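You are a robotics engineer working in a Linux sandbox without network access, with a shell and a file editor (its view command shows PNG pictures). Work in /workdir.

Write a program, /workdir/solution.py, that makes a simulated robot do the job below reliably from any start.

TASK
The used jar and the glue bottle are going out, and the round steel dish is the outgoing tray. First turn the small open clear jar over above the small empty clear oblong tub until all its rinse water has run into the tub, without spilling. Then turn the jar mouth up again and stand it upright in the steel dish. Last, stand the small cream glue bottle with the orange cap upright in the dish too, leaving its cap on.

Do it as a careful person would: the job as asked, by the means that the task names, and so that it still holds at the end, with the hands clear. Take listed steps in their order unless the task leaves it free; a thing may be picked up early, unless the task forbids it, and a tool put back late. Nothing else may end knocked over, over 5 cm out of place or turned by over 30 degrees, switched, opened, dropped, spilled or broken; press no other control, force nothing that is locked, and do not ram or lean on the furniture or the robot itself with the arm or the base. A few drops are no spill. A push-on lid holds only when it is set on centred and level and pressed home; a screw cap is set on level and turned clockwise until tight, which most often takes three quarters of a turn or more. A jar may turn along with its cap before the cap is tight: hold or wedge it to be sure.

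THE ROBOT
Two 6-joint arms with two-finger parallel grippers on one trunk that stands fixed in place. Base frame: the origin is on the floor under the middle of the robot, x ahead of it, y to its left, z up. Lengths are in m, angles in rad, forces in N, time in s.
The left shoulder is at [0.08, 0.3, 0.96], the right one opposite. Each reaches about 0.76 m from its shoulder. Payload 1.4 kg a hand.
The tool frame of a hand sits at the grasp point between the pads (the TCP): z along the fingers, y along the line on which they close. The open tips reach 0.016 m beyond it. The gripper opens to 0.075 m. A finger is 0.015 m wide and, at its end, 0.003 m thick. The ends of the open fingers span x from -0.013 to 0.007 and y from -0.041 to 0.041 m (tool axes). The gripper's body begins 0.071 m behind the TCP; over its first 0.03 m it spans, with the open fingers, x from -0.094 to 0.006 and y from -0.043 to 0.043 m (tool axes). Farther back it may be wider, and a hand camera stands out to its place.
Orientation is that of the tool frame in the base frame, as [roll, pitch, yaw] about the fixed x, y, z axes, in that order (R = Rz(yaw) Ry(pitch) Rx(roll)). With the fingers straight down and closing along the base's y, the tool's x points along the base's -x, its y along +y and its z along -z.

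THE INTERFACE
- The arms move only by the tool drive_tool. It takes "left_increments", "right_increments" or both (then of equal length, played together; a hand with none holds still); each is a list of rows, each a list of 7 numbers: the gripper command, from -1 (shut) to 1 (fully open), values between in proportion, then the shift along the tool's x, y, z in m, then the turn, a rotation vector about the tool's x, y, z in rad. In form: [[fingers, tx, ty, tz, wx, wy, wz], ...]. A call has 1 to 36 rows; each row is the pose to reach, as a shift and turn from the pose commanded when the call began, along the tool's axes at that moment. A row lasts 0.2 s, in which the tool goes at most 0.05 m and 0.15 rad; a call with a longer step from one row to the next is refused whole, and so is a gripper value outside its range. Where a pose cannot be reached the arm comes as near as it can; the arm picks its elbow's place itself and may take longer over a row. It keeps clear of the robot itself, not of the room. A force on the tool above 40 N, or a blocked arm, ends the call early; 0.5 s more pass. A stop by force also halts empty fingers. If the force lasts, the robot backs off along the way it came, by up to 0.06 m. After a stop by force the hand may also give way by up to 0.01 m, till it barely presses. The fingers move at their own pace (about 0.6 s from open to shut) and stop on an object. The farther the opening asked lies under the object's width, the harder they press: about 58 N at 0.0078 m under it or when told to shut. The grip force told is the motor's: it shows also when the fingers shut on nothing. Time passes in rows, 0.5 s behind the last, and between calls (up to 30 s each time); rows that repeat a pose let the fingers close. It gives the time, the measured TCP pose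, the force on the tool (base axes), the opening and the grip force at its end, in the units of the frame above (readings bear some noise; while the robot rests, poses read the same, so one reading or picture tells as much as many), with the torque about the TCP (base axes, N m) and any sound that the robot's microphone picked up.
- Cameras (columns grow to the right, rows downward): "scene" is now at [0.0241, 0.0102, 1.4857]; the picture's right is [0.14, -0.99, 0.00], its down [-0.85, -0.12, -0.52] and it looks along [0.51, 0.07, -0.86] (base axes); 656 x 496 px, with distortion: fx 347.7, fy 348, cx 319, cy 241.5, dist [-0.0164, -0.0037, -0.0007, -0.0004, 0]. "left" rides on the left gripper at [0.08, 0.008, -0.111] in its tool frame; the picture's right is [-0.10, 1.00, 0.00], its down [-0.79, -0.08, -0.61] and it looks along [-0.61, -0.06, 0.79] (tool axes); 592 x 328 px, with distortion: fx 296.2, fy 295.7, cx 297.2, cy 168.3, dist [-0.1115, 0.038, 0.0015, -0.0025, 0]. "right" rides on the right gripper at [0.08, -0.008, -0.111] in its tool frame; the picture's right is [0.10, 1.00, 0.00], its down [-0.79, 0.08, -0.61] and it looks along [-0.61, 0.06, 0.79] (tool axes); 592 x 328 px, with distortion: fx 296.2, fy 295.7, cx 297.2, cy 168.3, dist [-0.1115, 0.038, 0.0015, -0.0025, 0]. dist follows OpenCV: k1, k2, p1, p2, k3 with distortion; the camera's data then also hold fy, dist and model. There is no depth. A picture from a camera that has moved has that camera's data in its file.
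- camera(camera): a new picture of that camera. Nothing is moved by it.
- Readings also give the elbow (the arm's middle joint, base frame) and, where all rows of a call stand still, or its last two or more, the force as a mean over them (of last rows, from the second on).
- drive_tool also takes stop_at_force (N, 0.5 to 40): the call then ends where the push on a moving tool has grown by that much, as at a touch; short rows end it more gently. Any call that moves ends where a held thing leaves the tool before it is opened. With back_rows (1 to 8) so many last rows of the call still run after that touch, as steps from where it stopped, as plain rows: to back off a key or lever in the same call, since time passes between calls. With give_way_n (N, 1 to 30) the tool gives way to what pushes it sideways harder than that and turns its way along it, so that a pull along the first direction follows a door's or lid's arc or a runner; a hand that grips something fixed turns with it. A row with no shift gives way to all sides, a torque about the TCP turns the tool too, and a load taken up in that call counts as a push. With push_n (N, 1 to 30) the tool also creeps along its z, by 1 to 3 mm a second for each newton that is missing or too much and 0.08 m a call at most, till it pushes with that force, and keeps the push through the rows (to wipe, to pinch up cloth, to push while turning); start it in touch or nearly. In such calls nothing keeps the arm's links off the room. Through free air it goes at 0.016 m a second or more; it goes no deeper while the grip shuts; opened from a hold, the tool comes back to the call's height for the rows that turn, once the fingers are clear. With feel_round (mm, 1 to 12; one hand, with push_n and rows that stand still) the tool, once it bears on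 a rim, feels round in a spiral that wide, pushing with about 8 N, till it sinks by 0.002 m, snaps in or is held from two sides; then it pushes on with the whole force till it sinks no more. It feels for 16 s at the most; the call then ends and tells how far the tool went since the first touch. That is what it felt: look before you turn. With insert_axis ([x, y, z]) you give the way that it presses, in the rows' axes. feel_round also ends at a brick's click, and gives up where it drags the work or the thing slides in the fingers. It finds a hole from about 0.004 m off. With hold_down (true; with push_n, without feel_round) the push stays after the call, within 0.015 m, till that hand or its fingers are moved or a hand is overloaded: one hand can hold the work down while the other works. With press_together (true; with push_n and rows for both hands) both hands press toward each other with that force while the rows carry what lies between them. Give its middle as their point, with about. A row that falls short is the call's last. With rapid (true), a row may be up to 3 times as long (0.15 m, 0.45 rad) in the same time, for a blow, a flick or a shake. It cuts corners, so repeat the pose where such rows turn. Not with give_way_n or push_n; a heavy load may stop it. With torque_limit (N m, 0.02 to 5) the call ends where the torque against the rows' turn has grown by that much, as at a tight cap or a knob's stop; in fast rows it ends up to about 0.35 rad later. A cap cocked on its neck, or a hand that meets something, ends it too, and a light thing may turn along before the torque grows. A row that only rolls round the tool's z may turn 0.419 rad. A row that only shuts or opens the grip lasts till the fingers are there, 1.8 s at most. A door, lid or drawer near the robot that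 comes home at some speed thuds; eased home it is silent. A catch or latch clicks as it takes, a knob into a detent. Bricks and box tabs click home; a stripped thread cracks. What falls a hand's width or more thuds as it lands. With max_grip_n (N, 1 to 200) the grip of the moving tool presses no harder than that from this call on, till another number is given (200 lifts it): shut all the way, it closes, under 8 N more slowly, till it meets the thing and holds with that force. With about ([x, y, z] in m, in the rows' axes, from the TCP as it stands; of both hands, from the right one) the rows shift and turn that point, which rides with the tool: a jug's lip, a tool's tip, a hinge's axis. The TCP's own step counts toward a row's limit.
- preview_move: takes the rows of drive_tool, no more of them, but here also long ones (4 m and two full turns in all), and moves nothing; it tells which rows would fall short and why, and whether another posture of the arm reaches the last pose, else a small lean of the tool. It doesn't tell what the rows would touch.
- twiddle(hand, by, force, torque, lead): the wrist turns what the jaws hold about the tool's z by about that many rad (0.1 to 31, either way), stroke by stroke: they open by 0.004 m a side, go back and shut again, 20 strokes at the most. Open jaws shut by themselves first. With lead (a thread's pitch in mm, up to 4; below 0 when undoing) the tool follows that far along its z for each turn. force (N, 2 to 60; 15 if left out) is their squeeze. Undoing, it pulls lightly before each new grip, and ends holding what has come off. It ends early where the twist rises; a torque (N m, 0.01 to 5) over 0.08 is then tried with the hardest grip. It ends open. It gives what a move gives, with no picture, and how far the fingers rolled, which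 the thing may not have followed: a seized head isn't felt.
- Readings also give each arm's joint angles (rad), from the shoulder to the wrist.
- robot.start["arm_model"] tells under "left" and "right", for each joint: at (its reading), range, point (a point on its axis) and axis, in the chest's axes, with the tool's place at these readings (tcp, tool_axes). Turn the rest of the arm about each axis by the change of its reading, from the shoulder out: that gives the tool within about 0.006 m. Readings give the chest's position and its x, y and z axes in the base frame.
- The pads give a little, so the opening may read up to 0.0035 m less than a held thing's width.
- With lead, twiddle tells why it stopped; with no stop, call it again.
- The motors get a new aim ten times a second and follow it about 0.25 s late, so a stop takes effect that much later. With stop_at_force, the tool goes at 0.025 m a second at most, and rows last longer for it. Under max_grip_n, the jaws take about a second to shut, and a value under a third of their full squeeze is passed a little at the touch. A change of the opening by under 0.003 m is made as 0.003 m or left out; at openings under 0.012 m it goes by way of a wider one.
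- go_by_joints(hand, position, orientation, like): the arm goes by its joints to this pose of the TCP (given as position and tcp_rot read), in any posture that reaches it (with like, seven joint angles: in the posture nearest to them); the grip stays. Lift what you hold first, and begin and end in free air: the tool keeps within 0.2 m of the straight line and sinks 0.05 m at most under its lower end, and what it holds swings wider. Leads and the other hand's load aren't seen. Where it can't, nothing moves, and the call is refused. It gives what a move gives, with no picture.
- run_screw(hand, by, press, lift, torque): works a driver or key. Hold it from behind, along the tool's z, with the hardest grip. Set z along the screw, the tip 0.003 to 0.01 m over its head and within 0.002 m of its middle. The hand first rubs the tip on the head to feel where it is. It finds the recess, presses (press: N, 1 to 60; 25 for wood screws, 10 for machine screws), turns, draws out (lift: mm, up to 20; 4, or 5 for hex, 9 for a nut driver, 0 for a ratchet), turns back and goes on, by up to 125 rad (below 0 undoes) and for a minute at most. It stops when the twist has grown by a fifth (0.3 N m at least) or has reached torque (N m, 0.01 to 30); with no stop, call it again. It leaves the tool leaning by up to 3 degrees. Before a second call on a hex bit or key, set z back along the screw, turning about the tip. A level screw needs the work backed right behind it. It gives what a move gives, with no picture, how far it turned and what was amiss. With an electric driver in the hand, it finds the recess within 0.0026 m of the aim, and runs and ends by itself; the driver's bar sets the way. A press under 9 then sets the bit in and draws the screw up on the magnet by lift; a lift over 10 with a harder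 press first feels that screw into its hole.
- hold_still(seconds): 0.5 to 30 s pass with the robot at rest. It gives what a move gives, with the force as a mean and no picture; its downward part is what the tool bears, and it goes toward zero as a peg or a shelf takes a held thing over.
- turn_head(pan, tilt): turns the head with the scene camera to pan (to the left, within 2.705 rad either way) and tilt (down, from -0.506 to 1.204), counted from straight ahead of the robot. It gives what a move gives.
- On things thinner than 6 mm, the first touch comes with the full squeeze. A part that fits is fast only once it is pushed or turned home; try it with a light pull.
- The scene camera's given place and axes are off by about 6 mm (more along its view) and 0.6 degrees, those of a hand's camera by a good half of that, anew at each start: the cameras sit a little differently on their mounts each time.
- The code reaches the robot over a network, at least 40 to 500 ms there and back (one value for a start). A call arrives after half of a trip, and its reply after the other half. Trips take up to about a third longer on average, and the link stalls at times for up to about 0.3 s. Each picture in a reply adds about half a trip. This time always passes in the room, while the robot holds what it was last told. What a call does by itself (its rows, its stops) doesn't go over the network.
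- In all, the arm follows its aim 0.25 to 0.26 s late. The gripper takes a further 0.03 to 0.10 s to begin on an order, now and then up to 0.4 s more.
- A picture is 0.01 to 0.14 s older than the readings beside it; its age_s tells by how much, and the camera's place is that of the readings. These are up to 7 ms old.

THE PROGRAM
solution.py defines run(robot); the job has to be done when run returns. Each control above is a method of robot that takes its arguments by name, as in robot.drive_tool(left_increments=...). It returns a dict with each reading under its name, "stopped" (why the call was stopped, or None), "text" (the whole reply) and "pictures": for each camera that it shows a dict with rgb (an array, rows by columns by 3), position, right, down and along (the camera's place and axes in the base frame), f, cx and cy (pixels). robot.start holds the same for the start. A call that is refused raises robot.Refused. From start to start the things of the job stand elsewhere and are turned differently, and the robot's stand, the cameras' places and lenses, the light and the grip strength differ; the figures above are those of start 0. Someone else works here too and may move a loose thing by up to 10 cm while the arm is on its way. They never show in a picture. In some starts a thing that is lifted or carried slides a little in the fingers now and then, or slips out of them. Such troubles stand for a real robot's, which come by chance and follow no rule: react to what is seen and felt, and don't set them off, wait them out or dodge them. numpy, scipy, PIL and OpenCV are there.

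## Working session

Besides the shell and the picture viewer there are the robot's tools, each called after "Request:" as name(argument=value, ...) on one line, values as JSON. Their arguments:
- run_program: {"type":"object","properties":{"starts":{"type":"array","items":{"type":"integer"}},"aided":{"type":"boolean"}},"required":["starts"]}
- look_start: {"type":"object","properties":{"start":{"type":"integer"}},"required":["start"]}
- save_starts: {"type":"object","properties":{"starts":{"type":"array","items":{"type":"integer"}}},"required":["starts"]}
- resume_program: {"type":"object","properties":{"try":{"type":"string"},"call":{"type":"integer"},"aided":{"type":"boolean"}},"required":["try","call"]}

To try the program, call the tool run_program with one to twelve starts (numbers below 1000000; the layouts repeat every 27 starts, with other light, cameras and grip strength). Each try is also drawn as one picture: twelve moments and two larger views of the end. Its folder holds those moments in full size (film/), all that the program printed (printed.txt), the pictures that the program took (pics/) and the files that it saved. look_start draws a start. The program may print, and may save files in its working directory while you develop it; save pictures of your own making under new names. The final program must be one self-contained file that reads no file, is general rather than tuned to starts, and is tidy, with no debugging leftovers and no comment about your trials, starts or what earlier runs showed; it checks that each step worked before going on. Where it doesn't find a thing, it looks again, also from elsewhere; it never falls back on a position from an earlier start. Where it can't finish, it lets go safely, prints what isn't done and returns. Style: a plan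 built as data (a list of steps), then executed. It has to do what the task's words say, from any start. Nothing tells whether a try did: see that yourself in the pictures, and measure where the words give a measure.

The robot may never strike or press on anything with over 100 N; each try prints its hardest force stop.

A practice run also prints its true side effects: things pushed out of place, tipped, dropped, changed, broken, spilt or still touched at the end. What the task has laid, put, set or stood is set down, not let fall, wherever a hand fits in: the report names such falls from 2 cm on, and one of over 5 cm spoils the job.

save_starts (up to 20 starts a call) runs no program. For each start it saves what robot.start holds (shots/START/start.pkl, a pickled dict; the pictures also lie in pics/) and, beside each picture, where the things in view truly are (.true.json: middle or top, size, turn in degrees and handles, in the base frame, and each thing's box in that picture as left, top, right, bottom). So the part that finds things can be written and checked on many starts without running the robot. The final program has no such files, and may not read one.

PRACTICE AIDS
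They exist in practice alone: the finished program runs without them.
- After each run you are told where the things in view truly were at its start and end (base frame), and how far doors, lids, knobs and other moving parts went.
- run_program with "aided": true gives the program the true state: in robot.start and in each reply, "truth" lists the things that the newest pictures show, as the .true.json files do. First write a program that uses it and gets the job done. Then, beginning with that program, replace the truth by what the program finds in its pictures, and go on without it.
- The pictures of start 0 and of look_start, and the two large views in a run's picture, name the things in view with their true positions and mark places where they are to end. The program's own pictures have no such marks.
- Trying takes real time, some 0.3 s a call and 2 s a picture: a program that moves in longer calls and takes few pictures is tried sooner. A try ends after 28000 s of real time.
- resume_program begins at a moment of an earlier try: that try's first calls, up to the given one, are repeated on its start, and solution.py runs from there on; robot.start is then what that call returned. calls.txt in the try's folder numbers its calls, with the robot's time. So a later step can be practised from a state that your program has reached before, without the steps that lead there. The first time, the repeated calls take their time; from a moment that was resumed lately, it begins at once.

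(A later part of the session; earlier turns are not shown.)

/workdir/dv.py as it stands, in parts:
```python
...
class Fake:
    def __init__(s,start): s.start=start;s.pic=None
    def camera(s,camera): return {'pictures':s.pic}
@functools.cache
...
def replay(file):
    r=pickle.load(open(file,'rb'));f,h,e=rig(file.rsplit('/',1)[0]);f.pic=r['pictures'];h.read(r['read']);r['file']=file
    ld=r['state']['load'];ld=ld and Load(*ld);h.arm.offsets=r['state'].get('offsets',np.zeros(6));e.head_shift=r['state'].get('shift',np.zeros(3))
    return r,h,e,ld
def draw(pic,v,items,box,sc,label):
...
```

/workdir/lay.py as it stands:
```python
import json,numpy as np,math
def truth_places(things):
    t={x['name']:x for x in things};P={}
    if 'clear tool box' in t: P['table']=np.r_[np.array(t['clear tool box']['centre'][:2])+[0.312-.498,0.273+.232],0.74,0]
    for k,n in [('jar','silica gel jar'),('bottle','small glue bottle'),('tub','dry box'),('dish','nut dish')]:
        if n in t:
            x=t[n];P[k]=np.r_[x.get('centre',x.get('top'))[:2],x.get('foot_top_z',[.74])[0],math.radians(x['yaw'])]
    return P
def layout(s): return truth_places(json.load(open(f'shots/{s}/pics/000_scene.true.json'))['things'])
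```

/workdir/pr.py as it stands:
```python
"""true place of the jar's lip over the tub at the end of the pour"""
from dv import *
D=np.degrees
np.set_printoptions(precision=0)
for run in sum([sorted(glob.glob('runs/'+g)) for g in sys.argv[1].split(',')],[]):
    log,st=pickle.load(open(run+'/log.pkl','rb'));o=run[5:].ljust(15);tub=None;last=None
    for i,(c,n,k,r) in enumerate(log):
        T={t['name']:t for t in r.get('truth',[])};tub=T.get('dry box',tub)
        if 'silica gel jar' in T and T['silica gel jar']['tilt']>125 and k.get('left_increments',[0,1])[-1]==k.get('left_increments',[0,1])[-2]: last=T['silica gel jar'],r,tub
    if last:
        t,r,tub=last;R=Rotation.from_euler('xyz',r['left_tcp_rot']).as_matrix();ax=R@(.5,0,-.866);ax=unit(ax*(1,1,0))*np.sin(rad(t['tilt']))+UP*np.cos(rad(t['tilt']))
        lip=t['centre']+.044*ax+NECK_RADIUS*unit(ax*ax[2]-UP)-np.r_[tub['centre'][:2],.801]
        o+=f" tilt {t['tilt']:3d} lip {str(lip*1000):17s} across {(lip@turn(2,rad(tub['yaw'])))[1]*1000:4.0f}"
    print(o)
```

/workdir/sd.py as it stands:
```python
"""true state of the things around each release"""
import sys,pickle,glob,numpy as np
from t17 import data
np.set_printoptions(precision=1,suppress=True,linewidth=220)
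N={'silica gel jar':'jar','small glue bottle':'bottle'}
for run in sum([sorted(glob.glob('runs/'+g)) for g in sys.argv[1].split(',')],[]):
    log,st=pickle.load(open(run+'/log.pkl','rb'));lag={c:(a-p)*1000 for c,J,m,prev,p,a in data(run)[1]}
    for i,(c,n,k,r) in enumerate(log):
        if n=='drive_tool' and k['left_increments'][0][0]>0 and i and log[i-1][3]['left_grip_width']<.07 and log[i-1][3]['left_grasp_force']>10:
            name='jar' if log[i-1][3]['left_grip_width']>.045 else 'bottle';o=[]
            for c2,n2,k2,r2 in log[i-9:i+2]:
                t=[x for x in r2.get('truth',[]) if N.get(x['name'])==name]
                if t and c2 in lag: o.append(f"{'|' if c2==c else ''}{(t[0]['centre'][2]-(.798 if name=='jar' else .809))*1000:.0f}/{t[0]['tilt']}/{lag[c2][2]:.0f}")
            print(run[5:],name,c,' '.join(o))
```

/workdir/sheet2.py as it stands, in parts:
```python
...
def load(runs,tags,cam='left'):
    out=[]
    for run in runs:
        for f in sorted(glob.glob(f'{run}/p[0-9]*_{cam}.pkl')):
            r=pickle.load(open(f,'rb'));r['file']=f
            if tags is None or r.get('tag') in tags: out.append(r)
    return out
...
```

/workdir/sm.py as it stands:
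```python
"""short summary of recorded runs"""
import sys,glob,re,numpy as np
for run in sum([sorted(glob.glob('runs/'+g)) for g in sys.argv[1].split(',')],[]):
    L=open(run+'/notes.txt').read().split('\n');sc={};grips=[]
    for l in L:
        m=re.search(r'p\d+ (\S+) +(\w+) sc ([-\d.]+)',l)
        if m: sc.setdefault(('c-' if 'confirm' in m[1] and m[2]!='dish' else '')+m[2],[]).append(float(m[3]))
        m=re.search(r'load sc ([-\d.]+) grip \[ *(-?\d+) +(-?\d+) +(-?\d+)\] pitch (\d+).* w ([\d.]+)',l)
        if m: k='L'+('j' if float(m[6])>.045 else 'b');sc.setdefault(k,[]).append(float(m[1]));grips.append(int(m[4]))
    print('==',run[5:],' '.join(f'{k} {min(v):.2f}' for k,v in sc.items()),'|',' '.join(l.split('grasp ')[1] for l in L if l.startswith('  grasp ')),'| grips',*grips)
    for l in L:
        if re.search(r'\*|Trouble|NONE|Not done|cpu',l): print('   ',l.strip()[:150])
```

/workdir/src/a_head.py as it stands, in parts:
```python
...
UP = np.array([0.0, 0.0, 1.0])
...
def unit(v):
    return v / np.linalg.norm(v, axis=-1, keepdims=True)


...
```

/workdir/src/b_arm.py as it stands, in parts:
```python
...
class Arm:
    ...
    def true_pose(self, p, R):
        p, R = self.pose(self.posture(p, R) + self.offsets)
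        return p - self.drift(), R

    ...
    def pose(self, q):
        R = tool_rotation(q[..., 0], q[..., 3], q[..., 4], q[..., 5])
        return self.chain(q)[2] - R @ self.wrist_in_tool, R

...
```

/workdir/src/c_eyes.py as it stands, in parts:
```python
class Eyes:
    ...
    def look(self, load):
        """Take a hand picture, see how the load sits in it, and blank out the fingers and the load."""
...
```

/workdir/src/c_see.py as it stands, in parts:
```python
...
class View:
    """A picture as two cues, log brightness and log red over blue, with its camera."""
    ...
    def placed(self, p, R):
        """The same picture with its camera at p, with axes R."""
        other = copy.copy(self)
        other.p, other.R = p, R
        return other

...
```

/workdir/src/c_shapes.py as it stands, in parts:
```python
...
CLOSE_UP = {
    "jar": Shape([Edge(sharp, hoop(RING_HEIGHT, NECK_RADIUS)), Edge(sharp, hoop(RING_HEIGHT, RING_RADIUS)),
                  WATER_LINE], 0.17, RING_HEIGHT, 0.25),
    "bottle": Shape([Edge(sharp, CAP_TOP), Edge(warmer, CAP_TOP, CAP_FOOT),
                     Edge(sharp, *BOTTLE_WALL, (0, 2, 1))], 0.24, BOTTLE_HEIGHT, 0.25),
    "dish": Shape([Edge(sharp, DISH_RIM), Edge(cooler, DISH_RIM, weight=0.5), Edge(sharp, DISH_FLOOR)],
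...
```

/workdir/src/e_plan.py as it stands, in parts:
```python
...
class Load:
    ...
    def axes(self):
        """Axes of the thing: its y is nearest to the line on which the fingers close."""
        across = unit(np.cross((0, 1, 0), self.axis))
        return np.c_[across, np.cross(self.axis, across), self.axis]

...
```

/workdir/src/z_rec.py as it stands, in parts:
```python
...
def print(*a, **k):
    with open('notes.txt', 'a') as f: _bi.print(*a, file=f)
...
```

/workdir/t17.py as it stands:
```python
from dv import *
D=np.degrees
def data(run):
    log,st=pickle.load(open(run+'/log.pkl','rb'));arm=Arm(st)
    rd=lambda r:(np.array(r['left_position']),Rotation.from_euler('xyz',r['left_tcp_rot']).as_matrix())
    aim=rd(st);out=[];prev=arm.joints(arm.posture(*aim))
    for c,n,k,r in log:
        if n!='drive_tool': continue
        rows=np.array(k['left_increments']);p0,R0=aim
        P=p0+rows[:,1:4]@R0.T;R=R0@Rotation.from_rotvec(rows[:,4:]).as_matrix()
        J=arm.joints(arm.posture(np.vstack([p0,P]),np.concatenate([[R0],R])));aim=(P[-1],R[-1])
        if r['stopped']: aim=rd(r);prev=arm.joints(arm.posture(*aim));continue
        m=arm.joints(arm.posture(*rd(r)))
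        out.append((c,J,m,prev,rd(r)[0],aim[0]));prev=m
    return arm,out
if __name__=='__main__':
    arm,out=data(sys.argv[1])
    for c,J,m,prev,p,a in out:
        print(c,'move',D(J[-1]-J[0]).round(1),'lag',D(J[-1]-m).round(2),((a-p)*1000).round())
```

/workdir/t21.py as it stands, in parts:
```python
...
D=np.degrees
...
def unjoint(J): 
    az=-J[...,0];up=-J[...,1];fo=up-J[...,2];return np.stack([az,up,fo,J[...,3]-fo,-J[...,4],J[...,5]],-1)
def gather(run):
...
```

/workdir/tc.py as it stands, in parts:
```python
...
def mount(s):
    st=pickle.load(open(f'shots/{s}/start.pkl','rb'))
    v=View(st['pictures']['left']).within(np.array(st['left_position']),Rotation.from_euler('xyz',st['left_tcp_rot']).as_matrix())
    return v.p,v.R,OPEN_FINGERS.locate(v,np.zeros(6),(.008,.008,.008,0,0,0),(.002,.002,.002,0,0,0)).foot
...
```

Request:
run_program(starts=[5,8,17,12], aided=true)

```text
start 5: the program ran to its end; ended at 175 s after 97 calls; force stops 0; side effects: none; picture: runs/016_start5/film.png
truly, at the start (base frame, m): silica gel jar middle [0.436, 0.235, 0.784], turned -38.0 degrees; dry box middle [0.603, 0.055, 0.77], turned 143.0 degrees; nut dish top [0.396, 0.021, 0.754], turned 160.0 degrees; small glue bottle middle [0.359, 0.154, 0.795], turned 138.0 degrees; grey note card middle [0.434, -0.223, 0.836], its own corners [[0.368, -0.184, 0.746], [0.493, -0.178, 0.745], [0.499, -0.257, 0.928], [0.374, -0.264, 0.929]], 44% lying open; glue bottle cap middle [0.359, 0.154, 0.842], turned 138.0 degrees; duct tape roll middle [0.45, -0.278, 0.824], turned 0.0 degrees; parts leaflet middle [0.493, -0.203, 0.849], its own corners [[0.362, -0.184, 0.744], [0.561, -0.293, 0.744], [0.565, -0.293, 0.954], [0.361, -0.175, 0.954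]], 6% lying open; bubble mailer middle [0.493, -0.158, 0.894], its own corners [[0.394, -0.165, 0.744], [0.592, -0.165, 0.744], [0.592, -0.165, 1.044], [0.394, -0.165, 1.044]], 3% lying open; clear tool box middle [0.498, -0.232, 0.805], turned -90.0 degrees; near blue lid flap middle [0.502, -0.363, 0.841], turned to 222.0 degrees (shut 0.0, open 222.0); rear blue lid flap middle [0.494, -0.125, 0.83], turned to 258.0 degrees (shut 0.0, open 258.0); white gauge strip middle [0.468, -0.397, 0.741], its own corners [[0.432, -0.425, 0.74], [0.513, -0.389, 0.74], [0.504, -0.369, 0.74], [0.423, -0.405, 0.74]], 100% lying open; steel parts dish middle [0.396, 0.021, 0.761], turned 160.0 degrees; nozzle pack middle [0.678, 0.178, 0.749], turned -8.0 degrees; big laptop escape key middle [0.554, -0.499, 0.76], slid to -0.0 (shut 0.0, open 0.002)
truly, at the end (base frame, m): silica gel jar middle [0.384, 0.009, 0.798], turned 68.0 degrees; dry box middle [0.603, 0.055, 0.77], turned 143.0 degrees; nut dish top [0.395, 0.018, 0.754], turned 156.0 degrees; small glue bottle middle [0.424, 0.048, 0.809], turned 113.0 degrees; grey note card middle [0.434, -0.222, 0.835], its own corners [[0.368, -0.181, 0.746], [0.493, -0.176, 0.745], [0.499, -0.257, 0.927], [0.374, -0.263, 0.928]], 45% lying open; duct tape roll middle [0.45, -0.278, 0.824], turned 0.0 degrees; parts leaflet middle [0.493, -0.2, 0.849], its own corners [[0.362, -0.176, 0.744], [0.561, -0.293, 0.744], [0.56, -0.293, 0.954], [0.362, -0.166, 0.954]], 5% lying open; bubble mailer middle [0.493, -0.158, 0.894], its own corners [[0.394, -0.165, 0.744], [0.592, -0.165, 0.744], [0.592, -0.165, 1.044], [0.394, -0.165, 1.044]], 3% lying open; clear tool box middle [0.498, -0.232, 0.805], turned -90.0 degrees; near blue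 lid flap middle [0.502, -0.363, 0.841], turned to 222.0 degrees (shut 0.0, open 222.0); rear blue lid flap middle [0.494, -0.125, 0.83], turned to 258.0 degrees (shut 0.0, open 258.0); white gauge strip middle [0.468, -0.397, 0.741], its own corners [[0.432, -0.425, 0.74], [0.513, -0.389, 0.74], [0.504, -0.369, 0.74], [0.423, -0.405, 0.74]], 100% lying open; glue bottle cap middle [0.424, 0.048, 0.856], turned 113.0 degrees; steel parts dish middle [0.395, 0.018, 0.761], turned 156.0 degrees; nozzle pack middle [0.678, 0.178, 0.749], turned -8.0 degrees; big laptop escape key middle [0.554, -0.499, 0.76], slid to -0.0 (shut 0.0, open 0.002)
truly, parts that move: near blue lid flap turns from 0 (shut) to 222 (open) degrees: 222 at the start, 222 to 222 on the way, 222 at the end; rear blue lid flap turns from 0 (shut) to 258 (open) degrees: 258 at the start, 258 to 258 on the way, 258 at the end; big laptop escape key slides from 0 (shut) to 2 (open) mm: -0 at the start, -0 to -0 on the way, -0 at the end; small printer start button slides from 0 (shut) to 2 (open) mm: -0 at the start, -0 to -0 on the way, -0 at the end; small printer arm slides from 6 (shut) to -130 (open) mm: -0 at the start, -0 to -0 on the way, -0 at the end; small printer head slides from -90 (shut) to 20 (open) mm: 0 at the start, 0 to 0 on the way, 0 at the end; big laptop s key slides from 0 (shut) to 2 (open) mm: -0 at the start, -0 to -0 on the way, -0 at the end; big laptop power button slides from 0 (shut) to 1 (open) mm: -0 at the start, -0 to -0 on the way, -0 at the end

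start 8: the program ran to its end; ended at 209 s after 112 calls; force stops 0; side effects: none; picture: runs/016_start8/film.png
truly, at the start (base frame, m): silica gel jar middle [0.488, 0.161, 0.784], turned -174.0 degrees; dry box middle [0.568, -0.068, 0.77], turned -112.0 degrees; nut dish top [0.365, -0.068, 0.754], turned 119.0 degrees; small glue bottle middle [0.429, 0.087, 0.795], turned -27.0 degrees; grey note card middle [0.383, -0.285, 0.84], its own corners [[0.317, -0.261, 0.746], [0.441, -0.248, 0.745], [0.448, -0.303, 0.936], [0.324, -0.315, 0.938]], 31% lying open; duct tape roll middle [0.4, -0.328, 0.824], turned 0.0 degrees; parts leaflet middle [0.443, -0.253, 0.849], its own corners [[0.311, -0.235, 0.744], [0.511, -0.343, 0.744], [0.515, -0.344, 0.954], [0.311, -0.225, 0.954]], 5% lying open; bubble mailer middle [0.443, -0.208, 0.894], its own corners [[0.344, -0.215, 0.744], [0.542, -0.215, 0.744], [0.542, -0.215, 1.044], [0.344, -0.215, 1.044]], 3% lying open; clear tool box middle [0.448, -0.282, 0.805], turned -90.0 degrees; near blue lid flap middle [0.452, -0.413, 0.841], turned to 222.0 degrees (shut 0.0, open 222.0); rear blue lid flap middle [0.444, -0.175, 0.83], turned to 258.0 degrees (shut 0.0, open 258.0); glue bottle cap middle [0.429, 0.087, 0.842], turned -27.0 degrees; white gauge strip middle [0.418, -0.447, 0.741], its own corners [[0.382, -0.475, 0.74], [0.463, -0.439, 0.74], [0.454, -0.419, 0.74], [0.373, -0.455, 0.74]], 100% lying open; steel parts dish middle [0.365, -0.068, 0.761], turned 119.0 degrees; nozzle pack middle [0.628, 0.128, 0.749], turned -8.0 degrees; big laptop escape key middle [0.504, -0.549, 0.76], slid to -0.0 (shut 0.0, open 0.002)
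truly, at the end (base frame, m): silica gel jar middle [0.347, -0.083, 0.798], turned 149.0 degrees; dry box middle [0.568, -0.068, 0.77], turned -111.0 degrees; nut dish top [0.365, -0.068, 0.754], turned 119.0 degrees; small glue bottle middle [0.389, -0.053, 0.809], turned 153.0 degrees; grey note card middle [0.383, -0.285, 0.84], its own corners [[0.317, -0.261, 0.746], [0.441, -0.248, 0.745], [0.448, -0.303, 0.936], [0.324, -0.315, 0.938]], 31% lying open; duct tape roll middle [0.4, -0.328, 0.824], turned 0.0 degrees; parts leaflet middle [0.443, -0.253, 0.849], its own corners [[0.311, -0.235, 0.744], [0.511, -0.343, 0.744], [0.515, -0.344, 0.954], [0.311, -0.225, 0.954]], 6% lying open; bubble mailer middle [0.443, -0.208, 0.894], its own corners [[0.344, -0.215, 0.744], [0.542, -0.215, 0.744], [0.542, -0.215, 1.044], [0.344, -0.215, 1.044]], 3% lying open; clear tool box middle [0.448, -0.282, 0.805], turned -90.0 degrees; near blue lid flap middle [0.452, -0.413, 0.841], turned to 222.0 degrees (shut 0.0, open 222.0); rear blue lid flap middle [0.444, -0.175, 0.83], turned to 258.0 degrees (shut 0.0, open 258.0); white gauge strip middle [0.418, -0.447, 0.741], its own corners [[0.382, -0.475, 0.74], [0.463, -0.439, 0.74], [0.454, -0.419, 0.74], [0.373, -0.455, 0.74]], 100% lying open; rail oil can middle [0.582, -0.292, 0.859], turned 0.0 degrees; glue bottle cap middle [0.389, -0.053, 0.856], turned 153.0 degrees; steel parts dish middle [0.365, -0.068, 0.761], turned 119.0 degrees; big laptop escape key middle [0.504, -0.549, 0.76], slid to -0.0 (shut 0.0, open 0.002)
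truly, parts that move: near blue lid flap turns from 0 (shut) to 222 (open) degrees: 222 at the start, 222 to 222 on the way, 222 at the end; rear blue lid flap turns from 0 (shut) to 258 (open) degrees: 258 at the start, 258 to 258 on the way, 258 at the end; big laptop escape key slides from 0 (shut) to 2 (open) mm: -0 at the start, -0 to -0 on the way, -0 at the end; small printer start button slides from 0 (shut) to 2 (open) mm: -0 at the start, -0 to -0 on the way, -0 at the end; small printer arm slides from 6 (shut) to -130 (open) mm: -0 at the start, -0 to -0 on the way, -0 at the end; small printer head slides from -90 (shut) to 20 (open) mm: 0 at the start, 0 to 0 on the way, 0 at the end; big laptop s key slides from 0 (shut) to 2 (open) mm: -0 at the start, -0 to -0 on the way, -0 at the end

start 17: the program ran to its end; ended at 150 s after 97 calls; force stops 0; side effects: none; picture: runs/016_start17/film.png
truly, at the start (base frame, m): silica gel jar middle [0.578, 0.135, 0.784], turned -78.0 degrees; dry box middle [0.615, -0.046, 0.77], turned -11.0 degrees; nut dish top [0.391, -0.057, 0.754], turned -10.0 degrees; small glue bottle middle [0.36, 0.124, 0.795], turned -163.0 degrees; grey note card middle [0.433, -0.286, 0.841], its own corners [[0.367, -0.264, 0.746], [0.492, -0.252, 0.744], [0.498, -0.303, 0.937], [0.374, -0.314, 0.939]], 29% lying open; duct tape roll middle [0.45, -0.328, 0.824], turned 0.0 degrees; glue bottle cap middle [0.36, 0.124, 0.842], turned -163.0 degrees; parts leaflet middle [0.493, -0.253, 0.849], its own corners [[0.361, -0.235, 0.744], [0.561, -0.343, 0.744], [0.564, -0.344, 0.954], [0.361, -0.225, 0.954]], 5% lying open; bubble mailer middle [0.493, -0.208, 0.894], its own corners [[0.394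, -0.215, 0.744], [0.592, -0.215, 0.744], [0.592, -0.215, 1.044], [0.394, -0.215, 1.044]], 3% lying open; clear tool box middle [0.498, -0.282, 0.805], turned -90.0 degrees; near blue lid flap middle [0.502, -0.413, 0.841], turned to 222.0 degrees (shut 0.0, open 222.0); rear blue lid flap middle [0.494, -0.175, 0.83], turned to 258.0 degrees (shut 0.0, open 258.0); white gauge strip middle [0.468, -0.447, 0.741], its own corners [[0.432, -0.475, 0.74], [0.513, -0.439, 0.74], [0.504, -0.419, 0.74], [0.423, -0.455, 0.74]], 100% lying open; steel parts dish middle [0.391, -0.057, 0.761], turned -10.0 degrees; nozzle pack middle [0.678, 0.128, 0.749], turned -8.0 degrees; big laptop escape key middle [0.554, -0.549, 0.76], slid to -0.0 (shut 0.0, open 0.002)
truly, at the end (base frame, m): silica gel jar middle [0.379, -0.076, 0.798], turned -111.0 degrees; dry box middle [0.615, -0.046, 0.77], turned -11.0 degrees; nut dish top [0.391, -0.057, 0.754], turned -10.0 degrees; small glue bottle middle [0.413, -0.026, 0.809], turned 22.0 degrees; grey note card middle [0.433, -0.286, 0.841], its own corners [[0.367, -0.264, 0.746], [0.492, -0.252, 0.744], [0.498, -0.303, 0.937], [0.374, -0.314, 0.939]], 29% lying open; duct tape roll middle [0.45, -0.328, 0.824], turned 0.0 degrees; parts leaflet middle [0.493, -0.253, 0.849], its own corners [[0.361, -0.235, 0.744], [0.561, -0.343, 0.744], [0.564, -0.344, 0.954], [0.361, -0.225, 0.954]], 5% lying open; bubble mailer middle [0.493, -0.208, 0.894], its own corners [[0.394, -0.215, 0.744], [0.592, -0.215, 0.744], [0.592, -0.215, 1.044], [0.394, -0.215, 1.044]], 3% lying open; clear tool box middle [0.498, -0.282, 0.805], turned -90.0 degrees; near blue lid flap middle [0.502, -0.413, 0.841], turned to 222.0 degrees (shut 0.0,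 open 222.0); rear blue lid flap middle [0.494, -0.175, 0.83], turned to 258.0 degrees (shut 0.0, open 258.0); white gauge strip middle [0.468, -0.447, 0.741], its own corners [[0.432, -0.475, 0.74], [0.513, -0.439, 0.74], [0.504, -0.419, 0.74], [0.423, -0.455, 0.74]], 100% lying open; steel parts dish middle [0.391, -0.057, 0.761], turned -10.0 degrees; glue bottle cap middle [0.413, -0.026, 0.856], turned 22.0 degrees; big laptop escape key middle [0.554, -0.549, 0.76], slid to -0.0 (shut 0.0, open 0.002); big laptop s key middle [0.504, -0.6, 0.76], slid to -0.0 (shut 0.0, open 0.002)
truly, parts that move: near blue lid flap turns from 0 (shut) to 222 (open) degrees: 222 at the start, 222 to 222 on the way, 222 at the end; rear blue lid flap turns from 0 (shut) to 258 (open) degrees: 258 at the start, 258 to 258 on the way, 258 at the end; big laptop escape key slides from 0 (shut) to 2 (open) mm: -0 at the start, -0 to -0 on the way, -0 at the end; small printer start button slides from 0 (shut) to 2 (open) mm: -0 at the start, -0 to -0 on the way, -0 at the end; small printer arm slides from 6 (shut) to -130 (open) mm: -0 at the start, -0 to -0 on the way, -0 at the end; small printer head slides from -90 (shut) to 20 (open) mm: 0 at the start, 0 to 0 on the way, 0 at the end; big laptop s key slides from 0 (shut) to 2 (open) mm: -0 at the start, -0 to -0 on the way, -0 at the end

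start 12: the program ran to its end; ended at 156 s after 102 calls; force stops 0; side effects: none; picture: runs/016_start12/film.png
truly, at the start (base frame, m): silica gel jar middle [0.553, 0.192, 0.784], turned 81.0 degrees; dry box middle [0.558, -0.005, 0.77], turned -88.0 degrees; nut dish top [0.374, 0.099, 0.754], turned 169.0 degrees; small glue bottle middle [0.37, 0.216, 0.795], turned -180.0 degrees; glue bottle cap middle [0.37, 0.216, 0.842], turned -180.0 degrees; grey note card middle [0.436, -0.234, 0.84], its own corners [[0.37, -0.21, 0.746], [0.494, -0.197, 0.744], [0.501, -0.253, 0.936], [0.377, -0.265, 0.938]], 32% lying open; duct tape roll middle [0.45, -0.278, 0.824], turned 0.0 degrees; parts leaflet middle [0.493, -0.203, 0.849], its own corners [[0.361, -0.185, 0.744], [0.561, -0.293, 0.744], [0.564, -0.294, 0.954], [0.361, -0.175, 0.954]], 5% lying open; bubble mailer middle [0.493, -0.158, 0.894], its own corners [[0.394, -0.165, 0.744], [0.592, -0.165, 0.744], [0.592, -0.165, 1.044], [0.394, -0.165, 1.044]], 3% lying open; clear tool box middle [0.498, -0.232, 0.805], turned -90.0 degrees; rear blue lid flap middle [0.494, -0.125, 0.83], turned to 258.0 degrees (shut 0.0, open 258.0); near blue lid flap middle [0.502, -0.363, 0.841], turned to 222.0 degrees (shut 0.0, open 222.0); steel parts dish middle [0.374, 0.099, 0.761], turned 169.0 degrees; white gauge strip middle [0.468, -0.397, 0.741], its own corners [[0.432, -0.425, 0.74], [0.513, -0.389, 0.74], [0.504, -0.369, 0.74], [0.423, -0.405, 0.74]], 100% lying open; nozzle pack middle [0.678, 0.178, 0.749], turned -8.0 degrees; big laptop escape key middle [0.554, -0.499, 0.76], slid to -0.0 (shut 0.0, open 0.002)
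truly, at the end (base frame, m): silica gel jar middle [0.36, 0.074, 0.798], turned -152.0 degrees; dry box middle [0.558, -0.005, 0.77], turned -88.0 degrees; nut dish top [0.374, 0.099, 0.754], turned 169.0 degrees; small glue bottle middle [0.391, 0.126, 0.809], turned 144.0 degrees; grey note card middle [0.436, -0.234, 0.84], its own corners [[0.37, -0.21, 0.746], [0.494, -0.197, 0.744], [0.501, -0.253, 0.936], [0.377, -0.265, 0.938]], 32% lying open; duct tape roll middle [0.45, -0.278, 0.824], turned 0.0 degrees; glue bottle cap middle [0.391, 0.126, 0.856], turned 144.0 degrees; parts leaflet middle [0.493, -0.203, 0.849], its own corners [[0.361, -0.185, 0.744], [0.561, -0.293, 0.744], [0.564, -0.294, 0.954], [0.361, -0.175, 0.954]], 5% lying open; bubble mailer middle [0.493, -0.158, 0.894], its own corners [[0.394, -0.165, 0.744], [0.592, -0.165, 0.744], [0.592, -0.165, 1.044], [0.394, -0.165, 1.044]], 3% lying open; clear tool box middle [0.498, -0.232, 0.805], turned -90.0 degrees; rear blue lid flap middle [0.494, -0.125, 0.83], turned to 258.0 degrees (shut 0.0, open 258.0); near blue lid flap middle [0.502, -0.363, 0.841], turned to 222.0 degrees (shut 0.0, open 222.0); white gauge strip middle [0.468, -0.397, 0.741], its own corners [[0.432, -0.425, 0.74], [0.513, -0.389, 0.74], [0.504, -0.369, 0.74], [0.423, -0.405, 0.74]], 100% lying open; steel parts dish middle [0.374, 0.099, 0.761], turned 169.0 degrees; nozzle pack middle [0.678, 0.178, 0.749], turned -8.0 degrees; big laptop escape key middle [0.554, -0.499, 0.76], slid to -0.0 (shut 0.0, open 0.002)
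truly, parts that move: rear blue lid flap turns from 0 (shut) to 258 (open) degrees: 258 at the start, 258 to 258 on the way, 258 at the end; near blue lid flap turns from 0 (shut) to 222 (open) degrees: 222 at the start, 222 to 222 on the way, 222 at the end; big laptop escape key slides from 0 (shut) to 2 (open) mm: -0 at the start, -0 to -0 on the way, -0 at the end; small printer start button slides from 0 (shut) to 2 (open) mm: -0 at the start, -0 to -0 on the way, -0 at the end; small printer head slides from -90 (shut) to 20 (open) mm: 0 at the start, 0 to 0 on the way, 0 at the end; small printer arm slides from 6 (shut) to -130 (open) mm: -0 at the start, -0 to -0 on the way, -0 at the end; big laptop s key slides from 0 (shut) to 2 (open) mm: -0 at the start, -0 to -0 on the way, -0 at the end
```

```bash
cd /workdir && export OMP_NUM_THREADS=1 OPENBLAS_NUM_THREADS=1 && python3 sm.py '016_*'; python3 pr.py '016_*'; sed -i 's/out.append((c,J,m,prev,rd(r)\[0\],aim\[0\]))/out.append((c,J,m,prev,rd(r)[0],aim[0]))/' t17.py; python3 sd.py '016_*'; cut -c1-190 runs/016_start5/notes.txt | sed 's/  */ /g'
```

```text
== 016_start12 jar 0.34 Lj 0.25 tub 0.35 dish 0.29 c-jar 0.30 bottle 0.27 Lb 0.28 c-bottle 0.49 | jar 120 az 95 bottle 90 az 90 | grips 54 50 50 45 51 53 52 51 57 67 61 72 65 58 57
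    * moved jar [0.364 0.086 0.798] -> [0.36  0.078 0.798] tilt 0 call 78
    cpu 20 calls 102 seats {'jar': [-10, -15], 'bottle': [16, 29]} true {'jar': [-14, -25], 'bottle': [17, 27]}
== 016_start17 jar 0.34 Lj 0.29 tub 0.33 dish 0.29 c-jar 0.25 bottle 0.45 Lb 0.41 c-bottle 0.40 | jar 120 az 95 bottle 100 az -130 | grips 30 31 25 27 28 28 27 27 27 66 60 61 61 61 61 61
    cpu 21 calls 97 seats {'jar': [-11, -19], 'bottle': [20, 32]} true {'jar': [-12, -19], 'bottle': [22, 31]}
== 016_start5 jar 0.36 Lj 0.30 tub 0.30 dish 0.31 c-jar 0.25 bottle 0.27 Lb 0.33 c-bottle 0.41 | jar 120 az 95 bottle 90 az 75 | grips 30 30 30 28 28 31 31 31 59 65 65 65 63
    * moved dish [0.396 0.021 0.754] -> [0.395 0.018 0.754] tilt None call 51
    * moved jar [0.385 0.006 0.798] -> [0.384 0.009 0.798] tilt 0 call 52
    cpu 18 calls 97 seats {'jar': [-9, -9], 'bottle': [33, 31]} true {'jar': [-11, -9], 'bottle': [29, 30]}
== 016_start8 jar 0.37 Lj 0.27 tub 0.29 dish 0.30 c-jar 0.26 bottle 0.37 Lb 0.30 c-bottle 0.23 | jar 120 az 85 bottle 90 az -130 | grips 31 33 28 30 30 30 31 30 67 60 64 64 73 73 74
    105 p035 stand:bottle/confirm:bottle                  bottle sc 0.23 NONE lag [-1 -2  4]
    Trouble while trying to stand the glue bottle in the dish: the bottle is not seen to stand in the dish
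    cpu 21 calls 112 seats {'jar': [-18, -12], 'bottle': [21, 18]} true {'jar': [-18, -15], 'bottle': [24, 15]}
016_start12     tilt 135 lip [  8.  -5. 185.]  across    8
016_start17     tilt 140 lip [  9.  -5. 140.]  across   -3
016_start5      tilt 139 lip [  9.  -2. 137.]  across   -3
016_start8      tilt 141 lip [  1.  -0. 150.]  across    1
016_start12 jar 47 60/4/-3 51/4/-2 15/4/-3 12/4/-4 8/4/-4 5/4/-4 1/4/-4 1/4/-7 1/4/-4 |0/0/-4 0/0/6
016_start12 bottle 97 20/3/-3 18/3/-5 13/3/-4 9/3/-3 6/3/-3 2/3/-3 0/3/-5 0/3/-8 1/3/-3 |0/1/-3 0/0/8
016_start17 jar 50 60/0/-5 46/2/-4 13/2/-4 10/2/-5 2/3/-1 1/3/-2 1/3/-6 1/3/-9 1/3/-4 |0/0/-4 0/0/11
016_start17 bottle 92 19/3/-4 14/2/-3 12/2/-5 10/2/-5 6/2/-5 2/2/-4 0/2/-6 0/2/-10 0/2/-4 |0/0/-4 0/0/9
016_start5 jar 51 53/9/-4 48/8/-4 13/8/-5 9/8/-5 5/8/-4 5/8/-7 5/8/-11 5/8/-14 5/8/-5 |0/0/-7 0/0/5
016_start5 bottle 92 32/2/-5 16/2/-3 13/2/-4 11/2/-5 7/2/-4 4/2/-5 1/2/-5 0/2/-8 0/2/-4 |0/0/-3 0/0/7
016_start8 jar 48 57/0/-3 52/1/-1 18/1/-7 12/1/-6 5/1/-3 2/2/-3 1/2/-5 1/1/-9 1/1/-6 |0/0/-6 0/0/10
016_start8 bottle 101 20/2/-5 16/2/-4 13/2/-4 10/2/-4 6/2/-4 2/2/-3 0/2/-5 0/2/-9 0/2/-2 |0/0/-2 0/0/10
 2 p001 survey [0.79 0.48 0.4 0.47 0.56] {'dish': [9, 9], 'jar': [7, 9], 'bottle': [6, 9], 'tub': [7, 11]}
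 grasp jar 120 az 95
 5 p002 survey [0.48 0.49 0.56] {'dish': [9, 9], 'jar': [7, 9], 'bottle': [6, 8], 'tub': [7, 10]}
 6 p003 take:jar/sight:jar jar sc 0.38 d [ 0 0 -7] rel [ -10 28 -140] true-app [-2 -6] lag [-1 -1 -3] off [ 3.8 -0.8 2.1] sh [-5 -3]
 9 p004 take:jar/come_down:jar jar sc 0.39 d [ 1 -1 5] rel [ 0 1 -128] true-app [-2 -4] lag [ 1 -1 5] 
 12 p005 take:jar/come_down:jar jar sc 0.45 d [-2 -2 1] rel [ -3 0 -76] true-app [ 0 -2] lag [-1 -2 -2] 
 15 p006 take:jar/come_down:jar jar sc 0.37 d [-2 -4 2] rel [ -2 -1 -31] true-app [2 1] lag [-3 -2 -4] 
 18 p007 take:jar/come_down:jar jar sc 0.36 d [-1 -1 1] rel [ 0 2 -30] true-app [3 2] lag [ 2 -3 3] 
 21 p008 load sc 0.44 grip [-3 0 30] pitch 122 side 3 wet True 0.38 w 0.0615
 23 p009 survey [0.47 0.45 0.45] {'dish': [4, 6], 'bottle': [2, 5], 'tub': [3, 8]}
 24 p010 load sc 0.35 grip [-4 2 30] pitch 125 side 6 wet True 0.21 w 0.0615
 24 p010 pour/sight:tub tub sc 0.44 d [ 2 -4 0] rel [ 6 -13 -189] true-app [-5 3] lag [ 3 -4 3] off [ 5.5 -0.9 -1.1] sh [-3 -9]
 26 p011 survey [0.48 0.46 0.43] {'dish': [5, 0], 'bottle': [3, -1], 'tub': [3, 2]}
 27 p012 load sc 0.32 grip [-4 2 30] pitch 125 side 6 wet False 0.14 w 0.0615
 27 p012 pour tub sc 0.30 d [ 2 4 -4] rel [ -52 -18 -152] true-app [-7 -1] lag [ 7 -2 5] 
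 32 p013 load sc 0.34 grip [-2 2 28] pitch 129 side 6 wet False 0.06 w 0.0607
 35 p014 survey [0.36] {'dish': [6, 0], 'bottle': [3, -1], 'tub': [3, 3]}
 36 p015 load sc 0.32 grip [-2 2 28] pitch 129 side 6 wet False 0.07 w 0.0607
 36 p015 stand:jar/sight:dish dish sc 0.45 d [-3 -4 7] rel [ 70 5 -165] true-app [0 6] lag [ 2 2 -1] off [ 6.1 -0.6 -1. ] sh [ -5 -12]
 39 p016 load sc 0.30 grip [-2 2 31] pitch 130 side 6 wet False 0.09 w 0.0607
 39 p016 stand:jar/come_down:dish dish sc 0.33 d [ 3 4 -1] rel [ 18 17 -143] true-app [-4 3] lag [ 4 -1 0] 
 42 p017 load sc 0.30 grip [-2 2 31] pitch 129 side 6 wet False 0.08 w 0.0607
 42 p017 stand:jar/come_down:dish dish sc 0.36 d [-1 -1 -2] rel [ 15 11 -97] true-app [-3 3] lag [ 2 3 -3] 
 44 p018 load sc 0.30 grip [-3 2 31] pitch 129 side 6 wet False 0.07 w 0.0607
 44 p018 stand:jar/come_down:dish dish sc 0.44 d [ 0 -1 -2] rel [ 15 11 -63] true-app [-3 4] lag [ 2 3 -4] 
 release at 11 lag [-1 3 -5]
 * moved dish [0.396 0.021 0.754] -> [0.395 0.018 0.754] tilt None call 51
 * moved jar [0.385 0.006 0.798] -> [0.384 0.009 0.798] tilt 0 call 52
 54 p019 survey [0.38] {'dish': [5, 0], 'bottle': [1, -3], 'tub': [1, 0]}
 55 p020 stand:jar/confirm:jar/sight:dish dish sc 0.47 d [-3 -4 6] rel [ 69 4 -157] true-app [0 4] lag [ 0 1 -1] off [ 6.4 -0.4 -0.6] sh [ -7 -12]
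 55 p020 stand:jar/confirm:jar jar sc 0.25 d [10 2 -5] rel [ 60 -5 -147] true-app [-2 4] lag [ 0 1 -1] 
 grasp bottle 90 az 75
 59 p021 survey [0.36 0.41] {'dish': [-2, 5], 'bottle': [0, -4], 'tub': [1, -2]}
 60 p022 take:bottle/sight:bottle bottle sc 0.43 d [ 0 2 -2] rel [ 1 6 -167] true-app [1 1] lag [ 1 1 -3] off [ 6.4 -0.3 -0.6] sh [ -7 -12]
 63 p023 take:bottle/come_down:bottle bottle sc 0.43 d [ 0 -1 -1] rel [ 2 1 -161] true-app [1 2] lag [-1 -1 -2] 
 65 p024 take:bottle/come_down:bottle bottle sc 0.38 d [-1 -3 -1] rel [ -1 1 -109] true-app [2 4] lag [-2 -1 -3] 
 67 p025 take:bottle/come_down:bottle bottle sc 0.27 d [0 2 0] rel [ 0 5 -62] true-app [1 2] lag [-3 -1 -3] 
 70 p026 load sc 0.35 grip [-1 0 59] pitch 93 side -0 wet True 0.07 w 0.0333
 72 p027 survey [] {'dish': [3, 0], 'tub': [-1, -1]}
 73 p028 load sc 0.34 grip [-4 1 65] pitch 92 side -1 wet True 0.07 w 0.033
 73 p028 stand:bottle/sight:dish dish sc 0.42 d [-4 -4 2] rel [ 25 -6 -199] true-app [2 4] lag [-2 -3 2] off [ 6.3 -0.5 -0.2] sh [ -8 -13]
 76 p029 load sc 0.33 grip [-4 1 65] pitch 92 side -0 wet True 0.07 w 0.033
 76 p029 stand:bottle/come_down:dish dish sc 0.32 d [ 4 5 -5] rel [ -23 -22 -185] true-app [-2 -1] lag [ 2 -1 -1] 
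 81 p030 load sc 0.37 grip [-3 0 65] pitch 92 side -0 wet True 0.07 w 0.033
 81 p030 stand:bottle/come_down:dish dish sc 0.31 d [-1 0 2] rel [ -25 -28 -123] true-app [-1 -1] lag [ 3 -2 8] 
 84 p031 load sc 0.37 grip [-4 0 63] pitch 93 side -0 wet True 0.07 w 0.033
 84 p031 stand:bottle/come_down:dish dish sc 0.31 d [ 0 -1 0] rel [-26 -28 -92] true-app [-1 0] lag [ 0 0 -3] 
 release at -1 lag [-1 1 -3]
 95 p032 survey [] {'dish': [2, -1], 'tub': [-1, -2]}
 96 p033 stand:bottle/confirm:bottle/sight:dish dish sc 0.40 d [-3 -2 0] rel [ 31 -2 -206] true-app [1 3] lag [-1 -1 5] off [ 6.2 -0.7 0.1] sh [ -8 -13]
 96 p033 stand:bottle/confirm:bottle bottle sc 0.41 d [ 5 2 -5] rel [ 64 29 -197] true-app [-3 2] lag [-1 -1 5] 
Done: the jar is emptied and stands in the dish with the glue bottle.
cpu 18 calls 97 seats {'jar': [-9, -9], 'bottle': [33, 31]} true {'jar': [-11, -9], 'bottle': [29, 30]}
```

```bash
cd /workdir && export OMP_NUM_THREADS=1 OPENBLAS_NUM_THREADS=1 && cat > t26.py <<'E'
"""true motion of held things in the fingers: along-axis / across position, tilt residual"""
from t21 import *
np.set_printoptions(precision=0)
O=pickle.load(open('offsets.pkl','rb'))
for run in sum([sorted(glob.glob('runs/'+g)) for g in sys.argv[1].split(',')],[]):
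    arm,rows=gather(run)
    if run in O: x=O[run];fk=lambda J:(lambda p,R:(p+x[6:9],R))(*arm.pose(unjoint(J+x[:6])))
    else:
        arm.offsets=pickle.load(open(sorted(glob.glob(run+'/p*pkl'))[-1],'rb'))['state']['offsets'];fk=lambda J:arm.true_pose(*arm.pose(unjoint(J)))
    for h in sorted({r[0] for r in rows}):
        rr=[r for r in rows if r[0]==h];p,R=fk(rr[0][2]);ax=R.T@UP*(1,0,1);ax=unit(ax);ac=np.cross((0,1,0),ax);o=[];last=None
        for _,c,J,C,t,name in rr:
            p,R=fk(J);d=R.T@(C-p);pt=D(np.arccos((R@ax)[2]));v=np.array([d@ac*1000,d@ax*1000,t-pt])
            if last is None or np.abs(v-last).max()>2.5: o.append(f"{c}:{v[0]:.0f},{v[1]:.0f},t{t}({pt:.0f})");last=v
        print(run[5:],name,' '.join(o))
E
python3 t26.py '01[3456]_*' | cut -c1-260
```

```text
013_start2 jar 15:3,14,t0(1) 25:7,12,t48(48) 30:4,12,t104(104)
013_start2 bottle 78:2,-0,t0(1) 79:0,-20,t0(1)
014_start0 jar 15:2,11,t0(0) 26:5,9,t66(66) 27:1,11,t2(2) 29:4,11,t2(2)
014_start0 bottle 63:5,-4,t0(2) 64:5,-5,t1(0)
014_start10 jar 16:4,8,t0(0) 19:5,6,t40(40) 27:2,8,t42(42) 33:4,5,t3(4)
014_start10 bottle 64:5,-1,t0(0) 71:3,-3,t2(2) 74:5,-3,t1(1)
014_start14 jar 15:2,11,t0(0)
014_start14 jar 34:3,11,t0(0) 43:3,8,t137(138) 49:3,8,t5(2) 52:6,8,t2(4) 55:5,4,t2(4) 62:4,4,t1(6)
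014_start14 bottle 88:2,1,t0(1) 91:-0,1,t3(3)
014_start16 jar 21:4,12,t0(0) 24:5,7,t39(39) 30:3,10,t47(47) 41:4,7,t4(4)
014_start16 bottle 74:2,1,t1(1) 75:2,-3,t1(1)
014_start6 jar 21:5,5,t0(0) 33:3,6,t8(1) 35:1,8,t1(7) 38:5,6,t2(7) 42:2,7,t2(9)
014_start6 bottle 76:1,-6,t0(1) 77:3,-30,t0(1)
014_start7 jar 15:2,13,t0(0) 18:5,11,t38(39) 21:2,13,t38(39) 32:4,10,t5(4)
014_start7 bottle 64:5,-7,t0(0)
015_start1 jar 17:1,14,t0(0) 20:5,9,t41(42) 28:1,10,t49(49) 29:1,6,t2(1) 31:4,5,t2(2)
015_start1 bottle 66:6,1,t0(0)
015_start12 jar 22:5,9,t0(1) 25:7,5,t38(39) 28:9,27,t40(38) 31:4,8,t133(135) 36:3,9,t4(3) 37:3,7,t8(4)
015_start12 bottle 72:-4,8,t1(2) 75:-4,8,t6(5)
015_start13 jar 20:5,13,t0(0)
015_start13 jar 39:3,12,t0(1) 40:5,6,t3(3) 45:2,5,t61(61) 48:4,4,t139(142) 50:2,5,t63(63) 53:6,3,t5(4)
015_start13 bottle 86:4,1,t1(0) 87:4,-34,t1(2)
015_start17 jar 15:2,12,t0(0) 16:2,6,t2(2) 18:11,9,t38(38) 21:2,-6,t44(48) 24:5,1,t44(47) 26:9,11,t38(38) 28:8,7,t35(36) 32:6,2,t30(31)
015_start21 jar 20:6,10,t0(1) 23:6,6,t41(41) 26:3,7,t49(50) 29:5,3,t142(141) 31:3,7,t49(49) 32:4,10,t2(1) 34:6,2,t8(5) 37:6,-2,t8(4)
015_start21 bottle 66:-0,4,t0(0)
015_start3 jar 16:3,11,t0(0)
015_start3 bottle 69:0,4,t0(0) 87:3,1,t2(2)
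015_start5 jar 15:1,14,t0(1) 16:1,11,t2(2) 18:5,11,t37(37) 24:2,9,t137(133) 26:-0,14,t41(37) 27:-3,13,t9(2) 29:0,13,t10(13) 36:-2,9,t14(9) 38:1,8,t17(19) 44:-2,9,t7(2) 46:1,9,t9(12) 56:-3,8,t7(2) 58:2,3,t9(12) 61:4,-2,t9(11)
015_start5 bottle 88:7,-5,t0(0) 131:7,-10,t4(4)
015_start8 jar 16:4,13,t0(1)
016_start12 jar 15:2,12,t0(0) 16:0,-14,t1(3) 18:1,-10,t42(41) 24:5,-9,t135(137) 26:-2,-7,t40(42) 27:-2,-11,t4(1) 29:1,-12,t3(3) 37:1,-10,t4(1)
016_start12 bottle 66:-1,6,t0(0) 72:-4,4,t3(3) 76:-2,5,t4(4) 83:-4,5,t3(4) 86:-1,5,t3(3)
016_start17 jar 17:2,11,t0(0) 20:6,10,t40(40) 26:4,12,t64(65) 37:7,12,t2(2) 42:4,13,t2(3)
016_start17 bottle 66:4,-5,t0(0) 82:7,-6,t3(4)
016_start5 jar 19:8,13,t0(2) 22:8,12,t42(41) 25:6,15,t48(47) 28:5,15,t139(136) 30:2,15,t49(48) 31:1,13,t7(2) 34:2,11,t7(9) 38:5,7,t8(10) 46:2,7,t8(10)
016_start5 bottle 68:7,-3,t0(0) 71:5,-6,t2(2) 74:2,-6,t2(2) 85:5,-5,t2(2)
016_start8 jar 17:9,13,t0(1) 20:9,7,t41(40) 26:4,15,t141(141) 28:8,10,t50(49) 29:7,13,t1(1) 31:10,10,t1(1)
016_start8 bottle 69:4,-4,t0(0) 72:9,-6,t1(1) 92:11,-6,t2(1)
```

```bash
cd /workdir && export OMP_NUM_THREADS=1 OPENBLAS_NUM_THREADS=1 && cat mont.py; cat > dl.py <<'E'
"""draw the load estimate"""
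from dv import *
ims=[]
for f in sys.argv[1:]:
    f=glob.glob('runs/'+f+'*')[0];r,h,e,ld=replay(f);v=View(r['pictures']['left']).placed(e.lens,e.mount.R);old=copy.copy(ld);e.look(ld)
    S=CLOSE_UP[ld.name];print(f,(e.lens-e.mount.p)*1000,ld.foot*1000,ld.axis)
    ims.append(draw(r['pictures']['left'],v,[(S,old.foot,old.axes(),(0,0,255)),(S,ld.foot,ld.axes(),(0,255,0))],(140,0,460,328),1.5,f[5:-9]))
cv2.imwrite('v/a.png',np.vstack([np.hstack(ims[i:i+3]+[ims[0]*0]*(3-len(ims[i:i+3]))) for i in range(0,len(ims),3)]))
E
python3 dl.py 016_start5/p008 016_start5/p010 016_start5/p013 016_start12/p008 016_start12/p010 016_start12/p014; grep -n "load" runs/016_start12/notes.txt | head -8
```

```text
import cv2,sys,numpy as np
def mont(ims,cols):
    h=max(i.shape[0] for i in ims);w=max(i.shape[1] for i in ims)
    rows=(len(ims)+cols-1)//cols
    M=np.zeros((rows*h,cols*w,3),np.uint8)
    for k,i in enumerate(ims):
        M[k//cols*h:k//cols*h+i.shape[0],k%cols*w:k%cols*w+i.shape[1]]=i
    return M
if __name__=='__main__':
  for g in range(3):
    ims=[]
    for s in range(g*9,g*9+9):
        i=cv2.imread(f'shots/{s}/pics/000_scene.png');cv2.putText(i,str(s),(10,30),0,1,(0,255,0),2);ims.append(i)
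    cv2.imwrite(f'v/m{g}.png',mont(ims,3))
runs/016_start5/p008_left.pkl [0.484 2.285 4.021] [-18.539  -1.074  23.803] [ 0.528  0.047 -0.848]
runs/016_start5/p010_left.pkl [0.484 2.285 4.021] [-20.59   -5.429  22.3  ] [ 0.56   0.103 -0.822]
runs/016_start5/p013_left.pkl [0.484 2.285 4.021] [-19.177  -5.16   20.225] [ 0.624  0.097 -0.775]
8:   17 p007    load sc 0.37 grip [ 0  0 54] pitch 119 side 1 wet True 0.37 w 0.0614
10:   20 p009    load sc 0.30 grip [-1  0 50] pitch 119 side 1 wet False 0.07 w 0.0614
13:   23 p011    load sc 0.29 grip [ 0  0 50] pitch 120 side 1 wet False 0.14 w 0.0614
15:   28 p012    load sc 0.29 grip [-1  1 45] pitch 119 side 0 wet False 0.02 w 0.0612
17:   32 p014    load sc 0.26 grip [-1  0 51] pitch 118 side 1 wet False 0.05 w 0.0612
19:   35 p015    load sc 0.26 grip [-1  0 53] pitch 119 side 1 wet False 0.07 w 0.0612
21:   38 p016    load sc 0.26 grip [-1  0 52] pitch 118 side 1 wet False 0.04 w 0.0612
23:   40 p017    load sc 0.25 grip [-2  0 51] pitch 118 side 1 wet False 0.05 w 0.0612Traceback (most recent call last):
  File "/workdir/dl.py", line 5, in <module>
    f=glob.glob('runs/'+f+'*')[0];r,h,e,ld=replay(f);v=View(r['pictures']['left']).placed(e.lens,e.mount.R);old=copy.copy(ld);e.look(ld)
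                                                            ~~~~~~~~~~~~~^^^^^^^^
KeyError: 'left'
```

View /workdir/v/a.png

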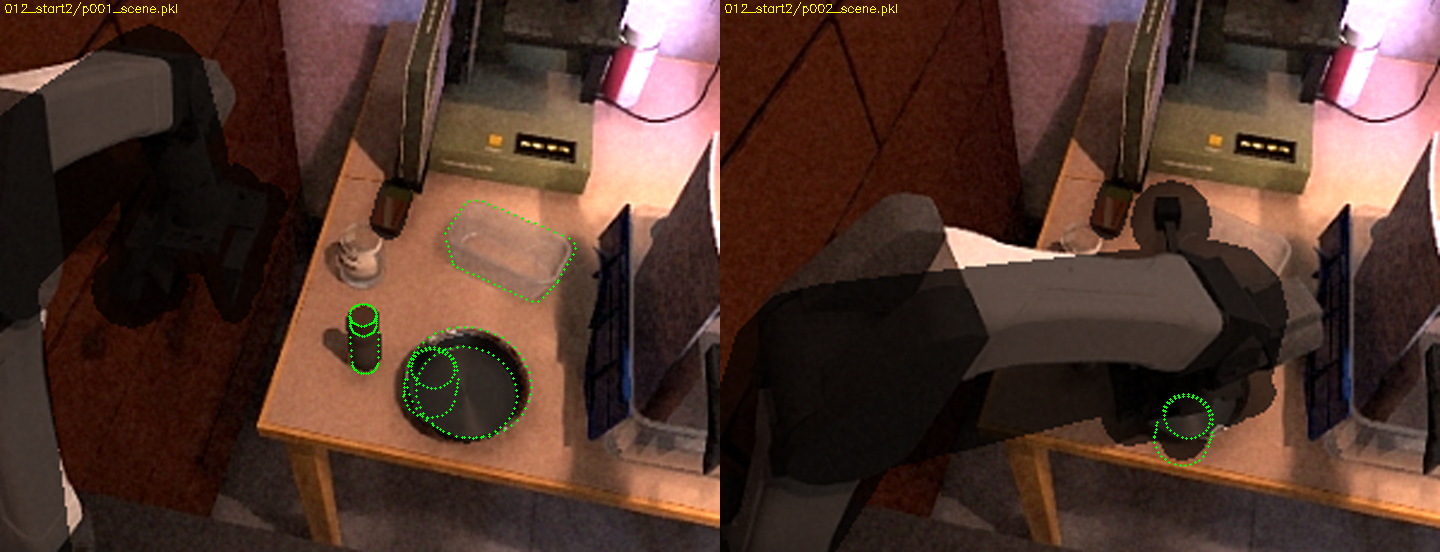

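```bash
cd /workdir && export OMP_NUM_THREADS=1 OPENBLAS_NUM_THREADS=1 && python3 dl.py 016_start5/p008 016_start5/p010 016_start5/p013 016_start12/p007 016_start12/p009 016_start12/p014
```

```text
runs/016_start5/p008_left.pkl [0.484 2.285 4.021] [-18.539  -1.074  23.803] [ 0.528  0.047 -0.848]
runs/016_start5/p010_left.pkl [0.484 2.285 4.021] [-20.59   -5.429  22.3  ] [ 0.56   0.103 -0.822]
runs/016_start5/p013_left.pkl [0.484 2.285 4.021] [-19.177  -5.16   20.225] [ 0.624  0.097 -0.775]
runs/016_start12/p007_left.pkl [ 3.654 -1.202 -2.47 ] [-26.762  -1.022  46.479] [ 0.492  0.022 -0.87 ]
runs/016_start12/p009_left.pkl [ 3.654 -1.202 -2.47 ] [-25.071  -0.947  43.484] [ 0.489  0.012 -0.872]
runs/016_start12/p014_left.pkl [ 3.654 -1.202 -2.47 ] [-25.579  -0.877  44.626] [ 0.473  0.013 -0.881]
```

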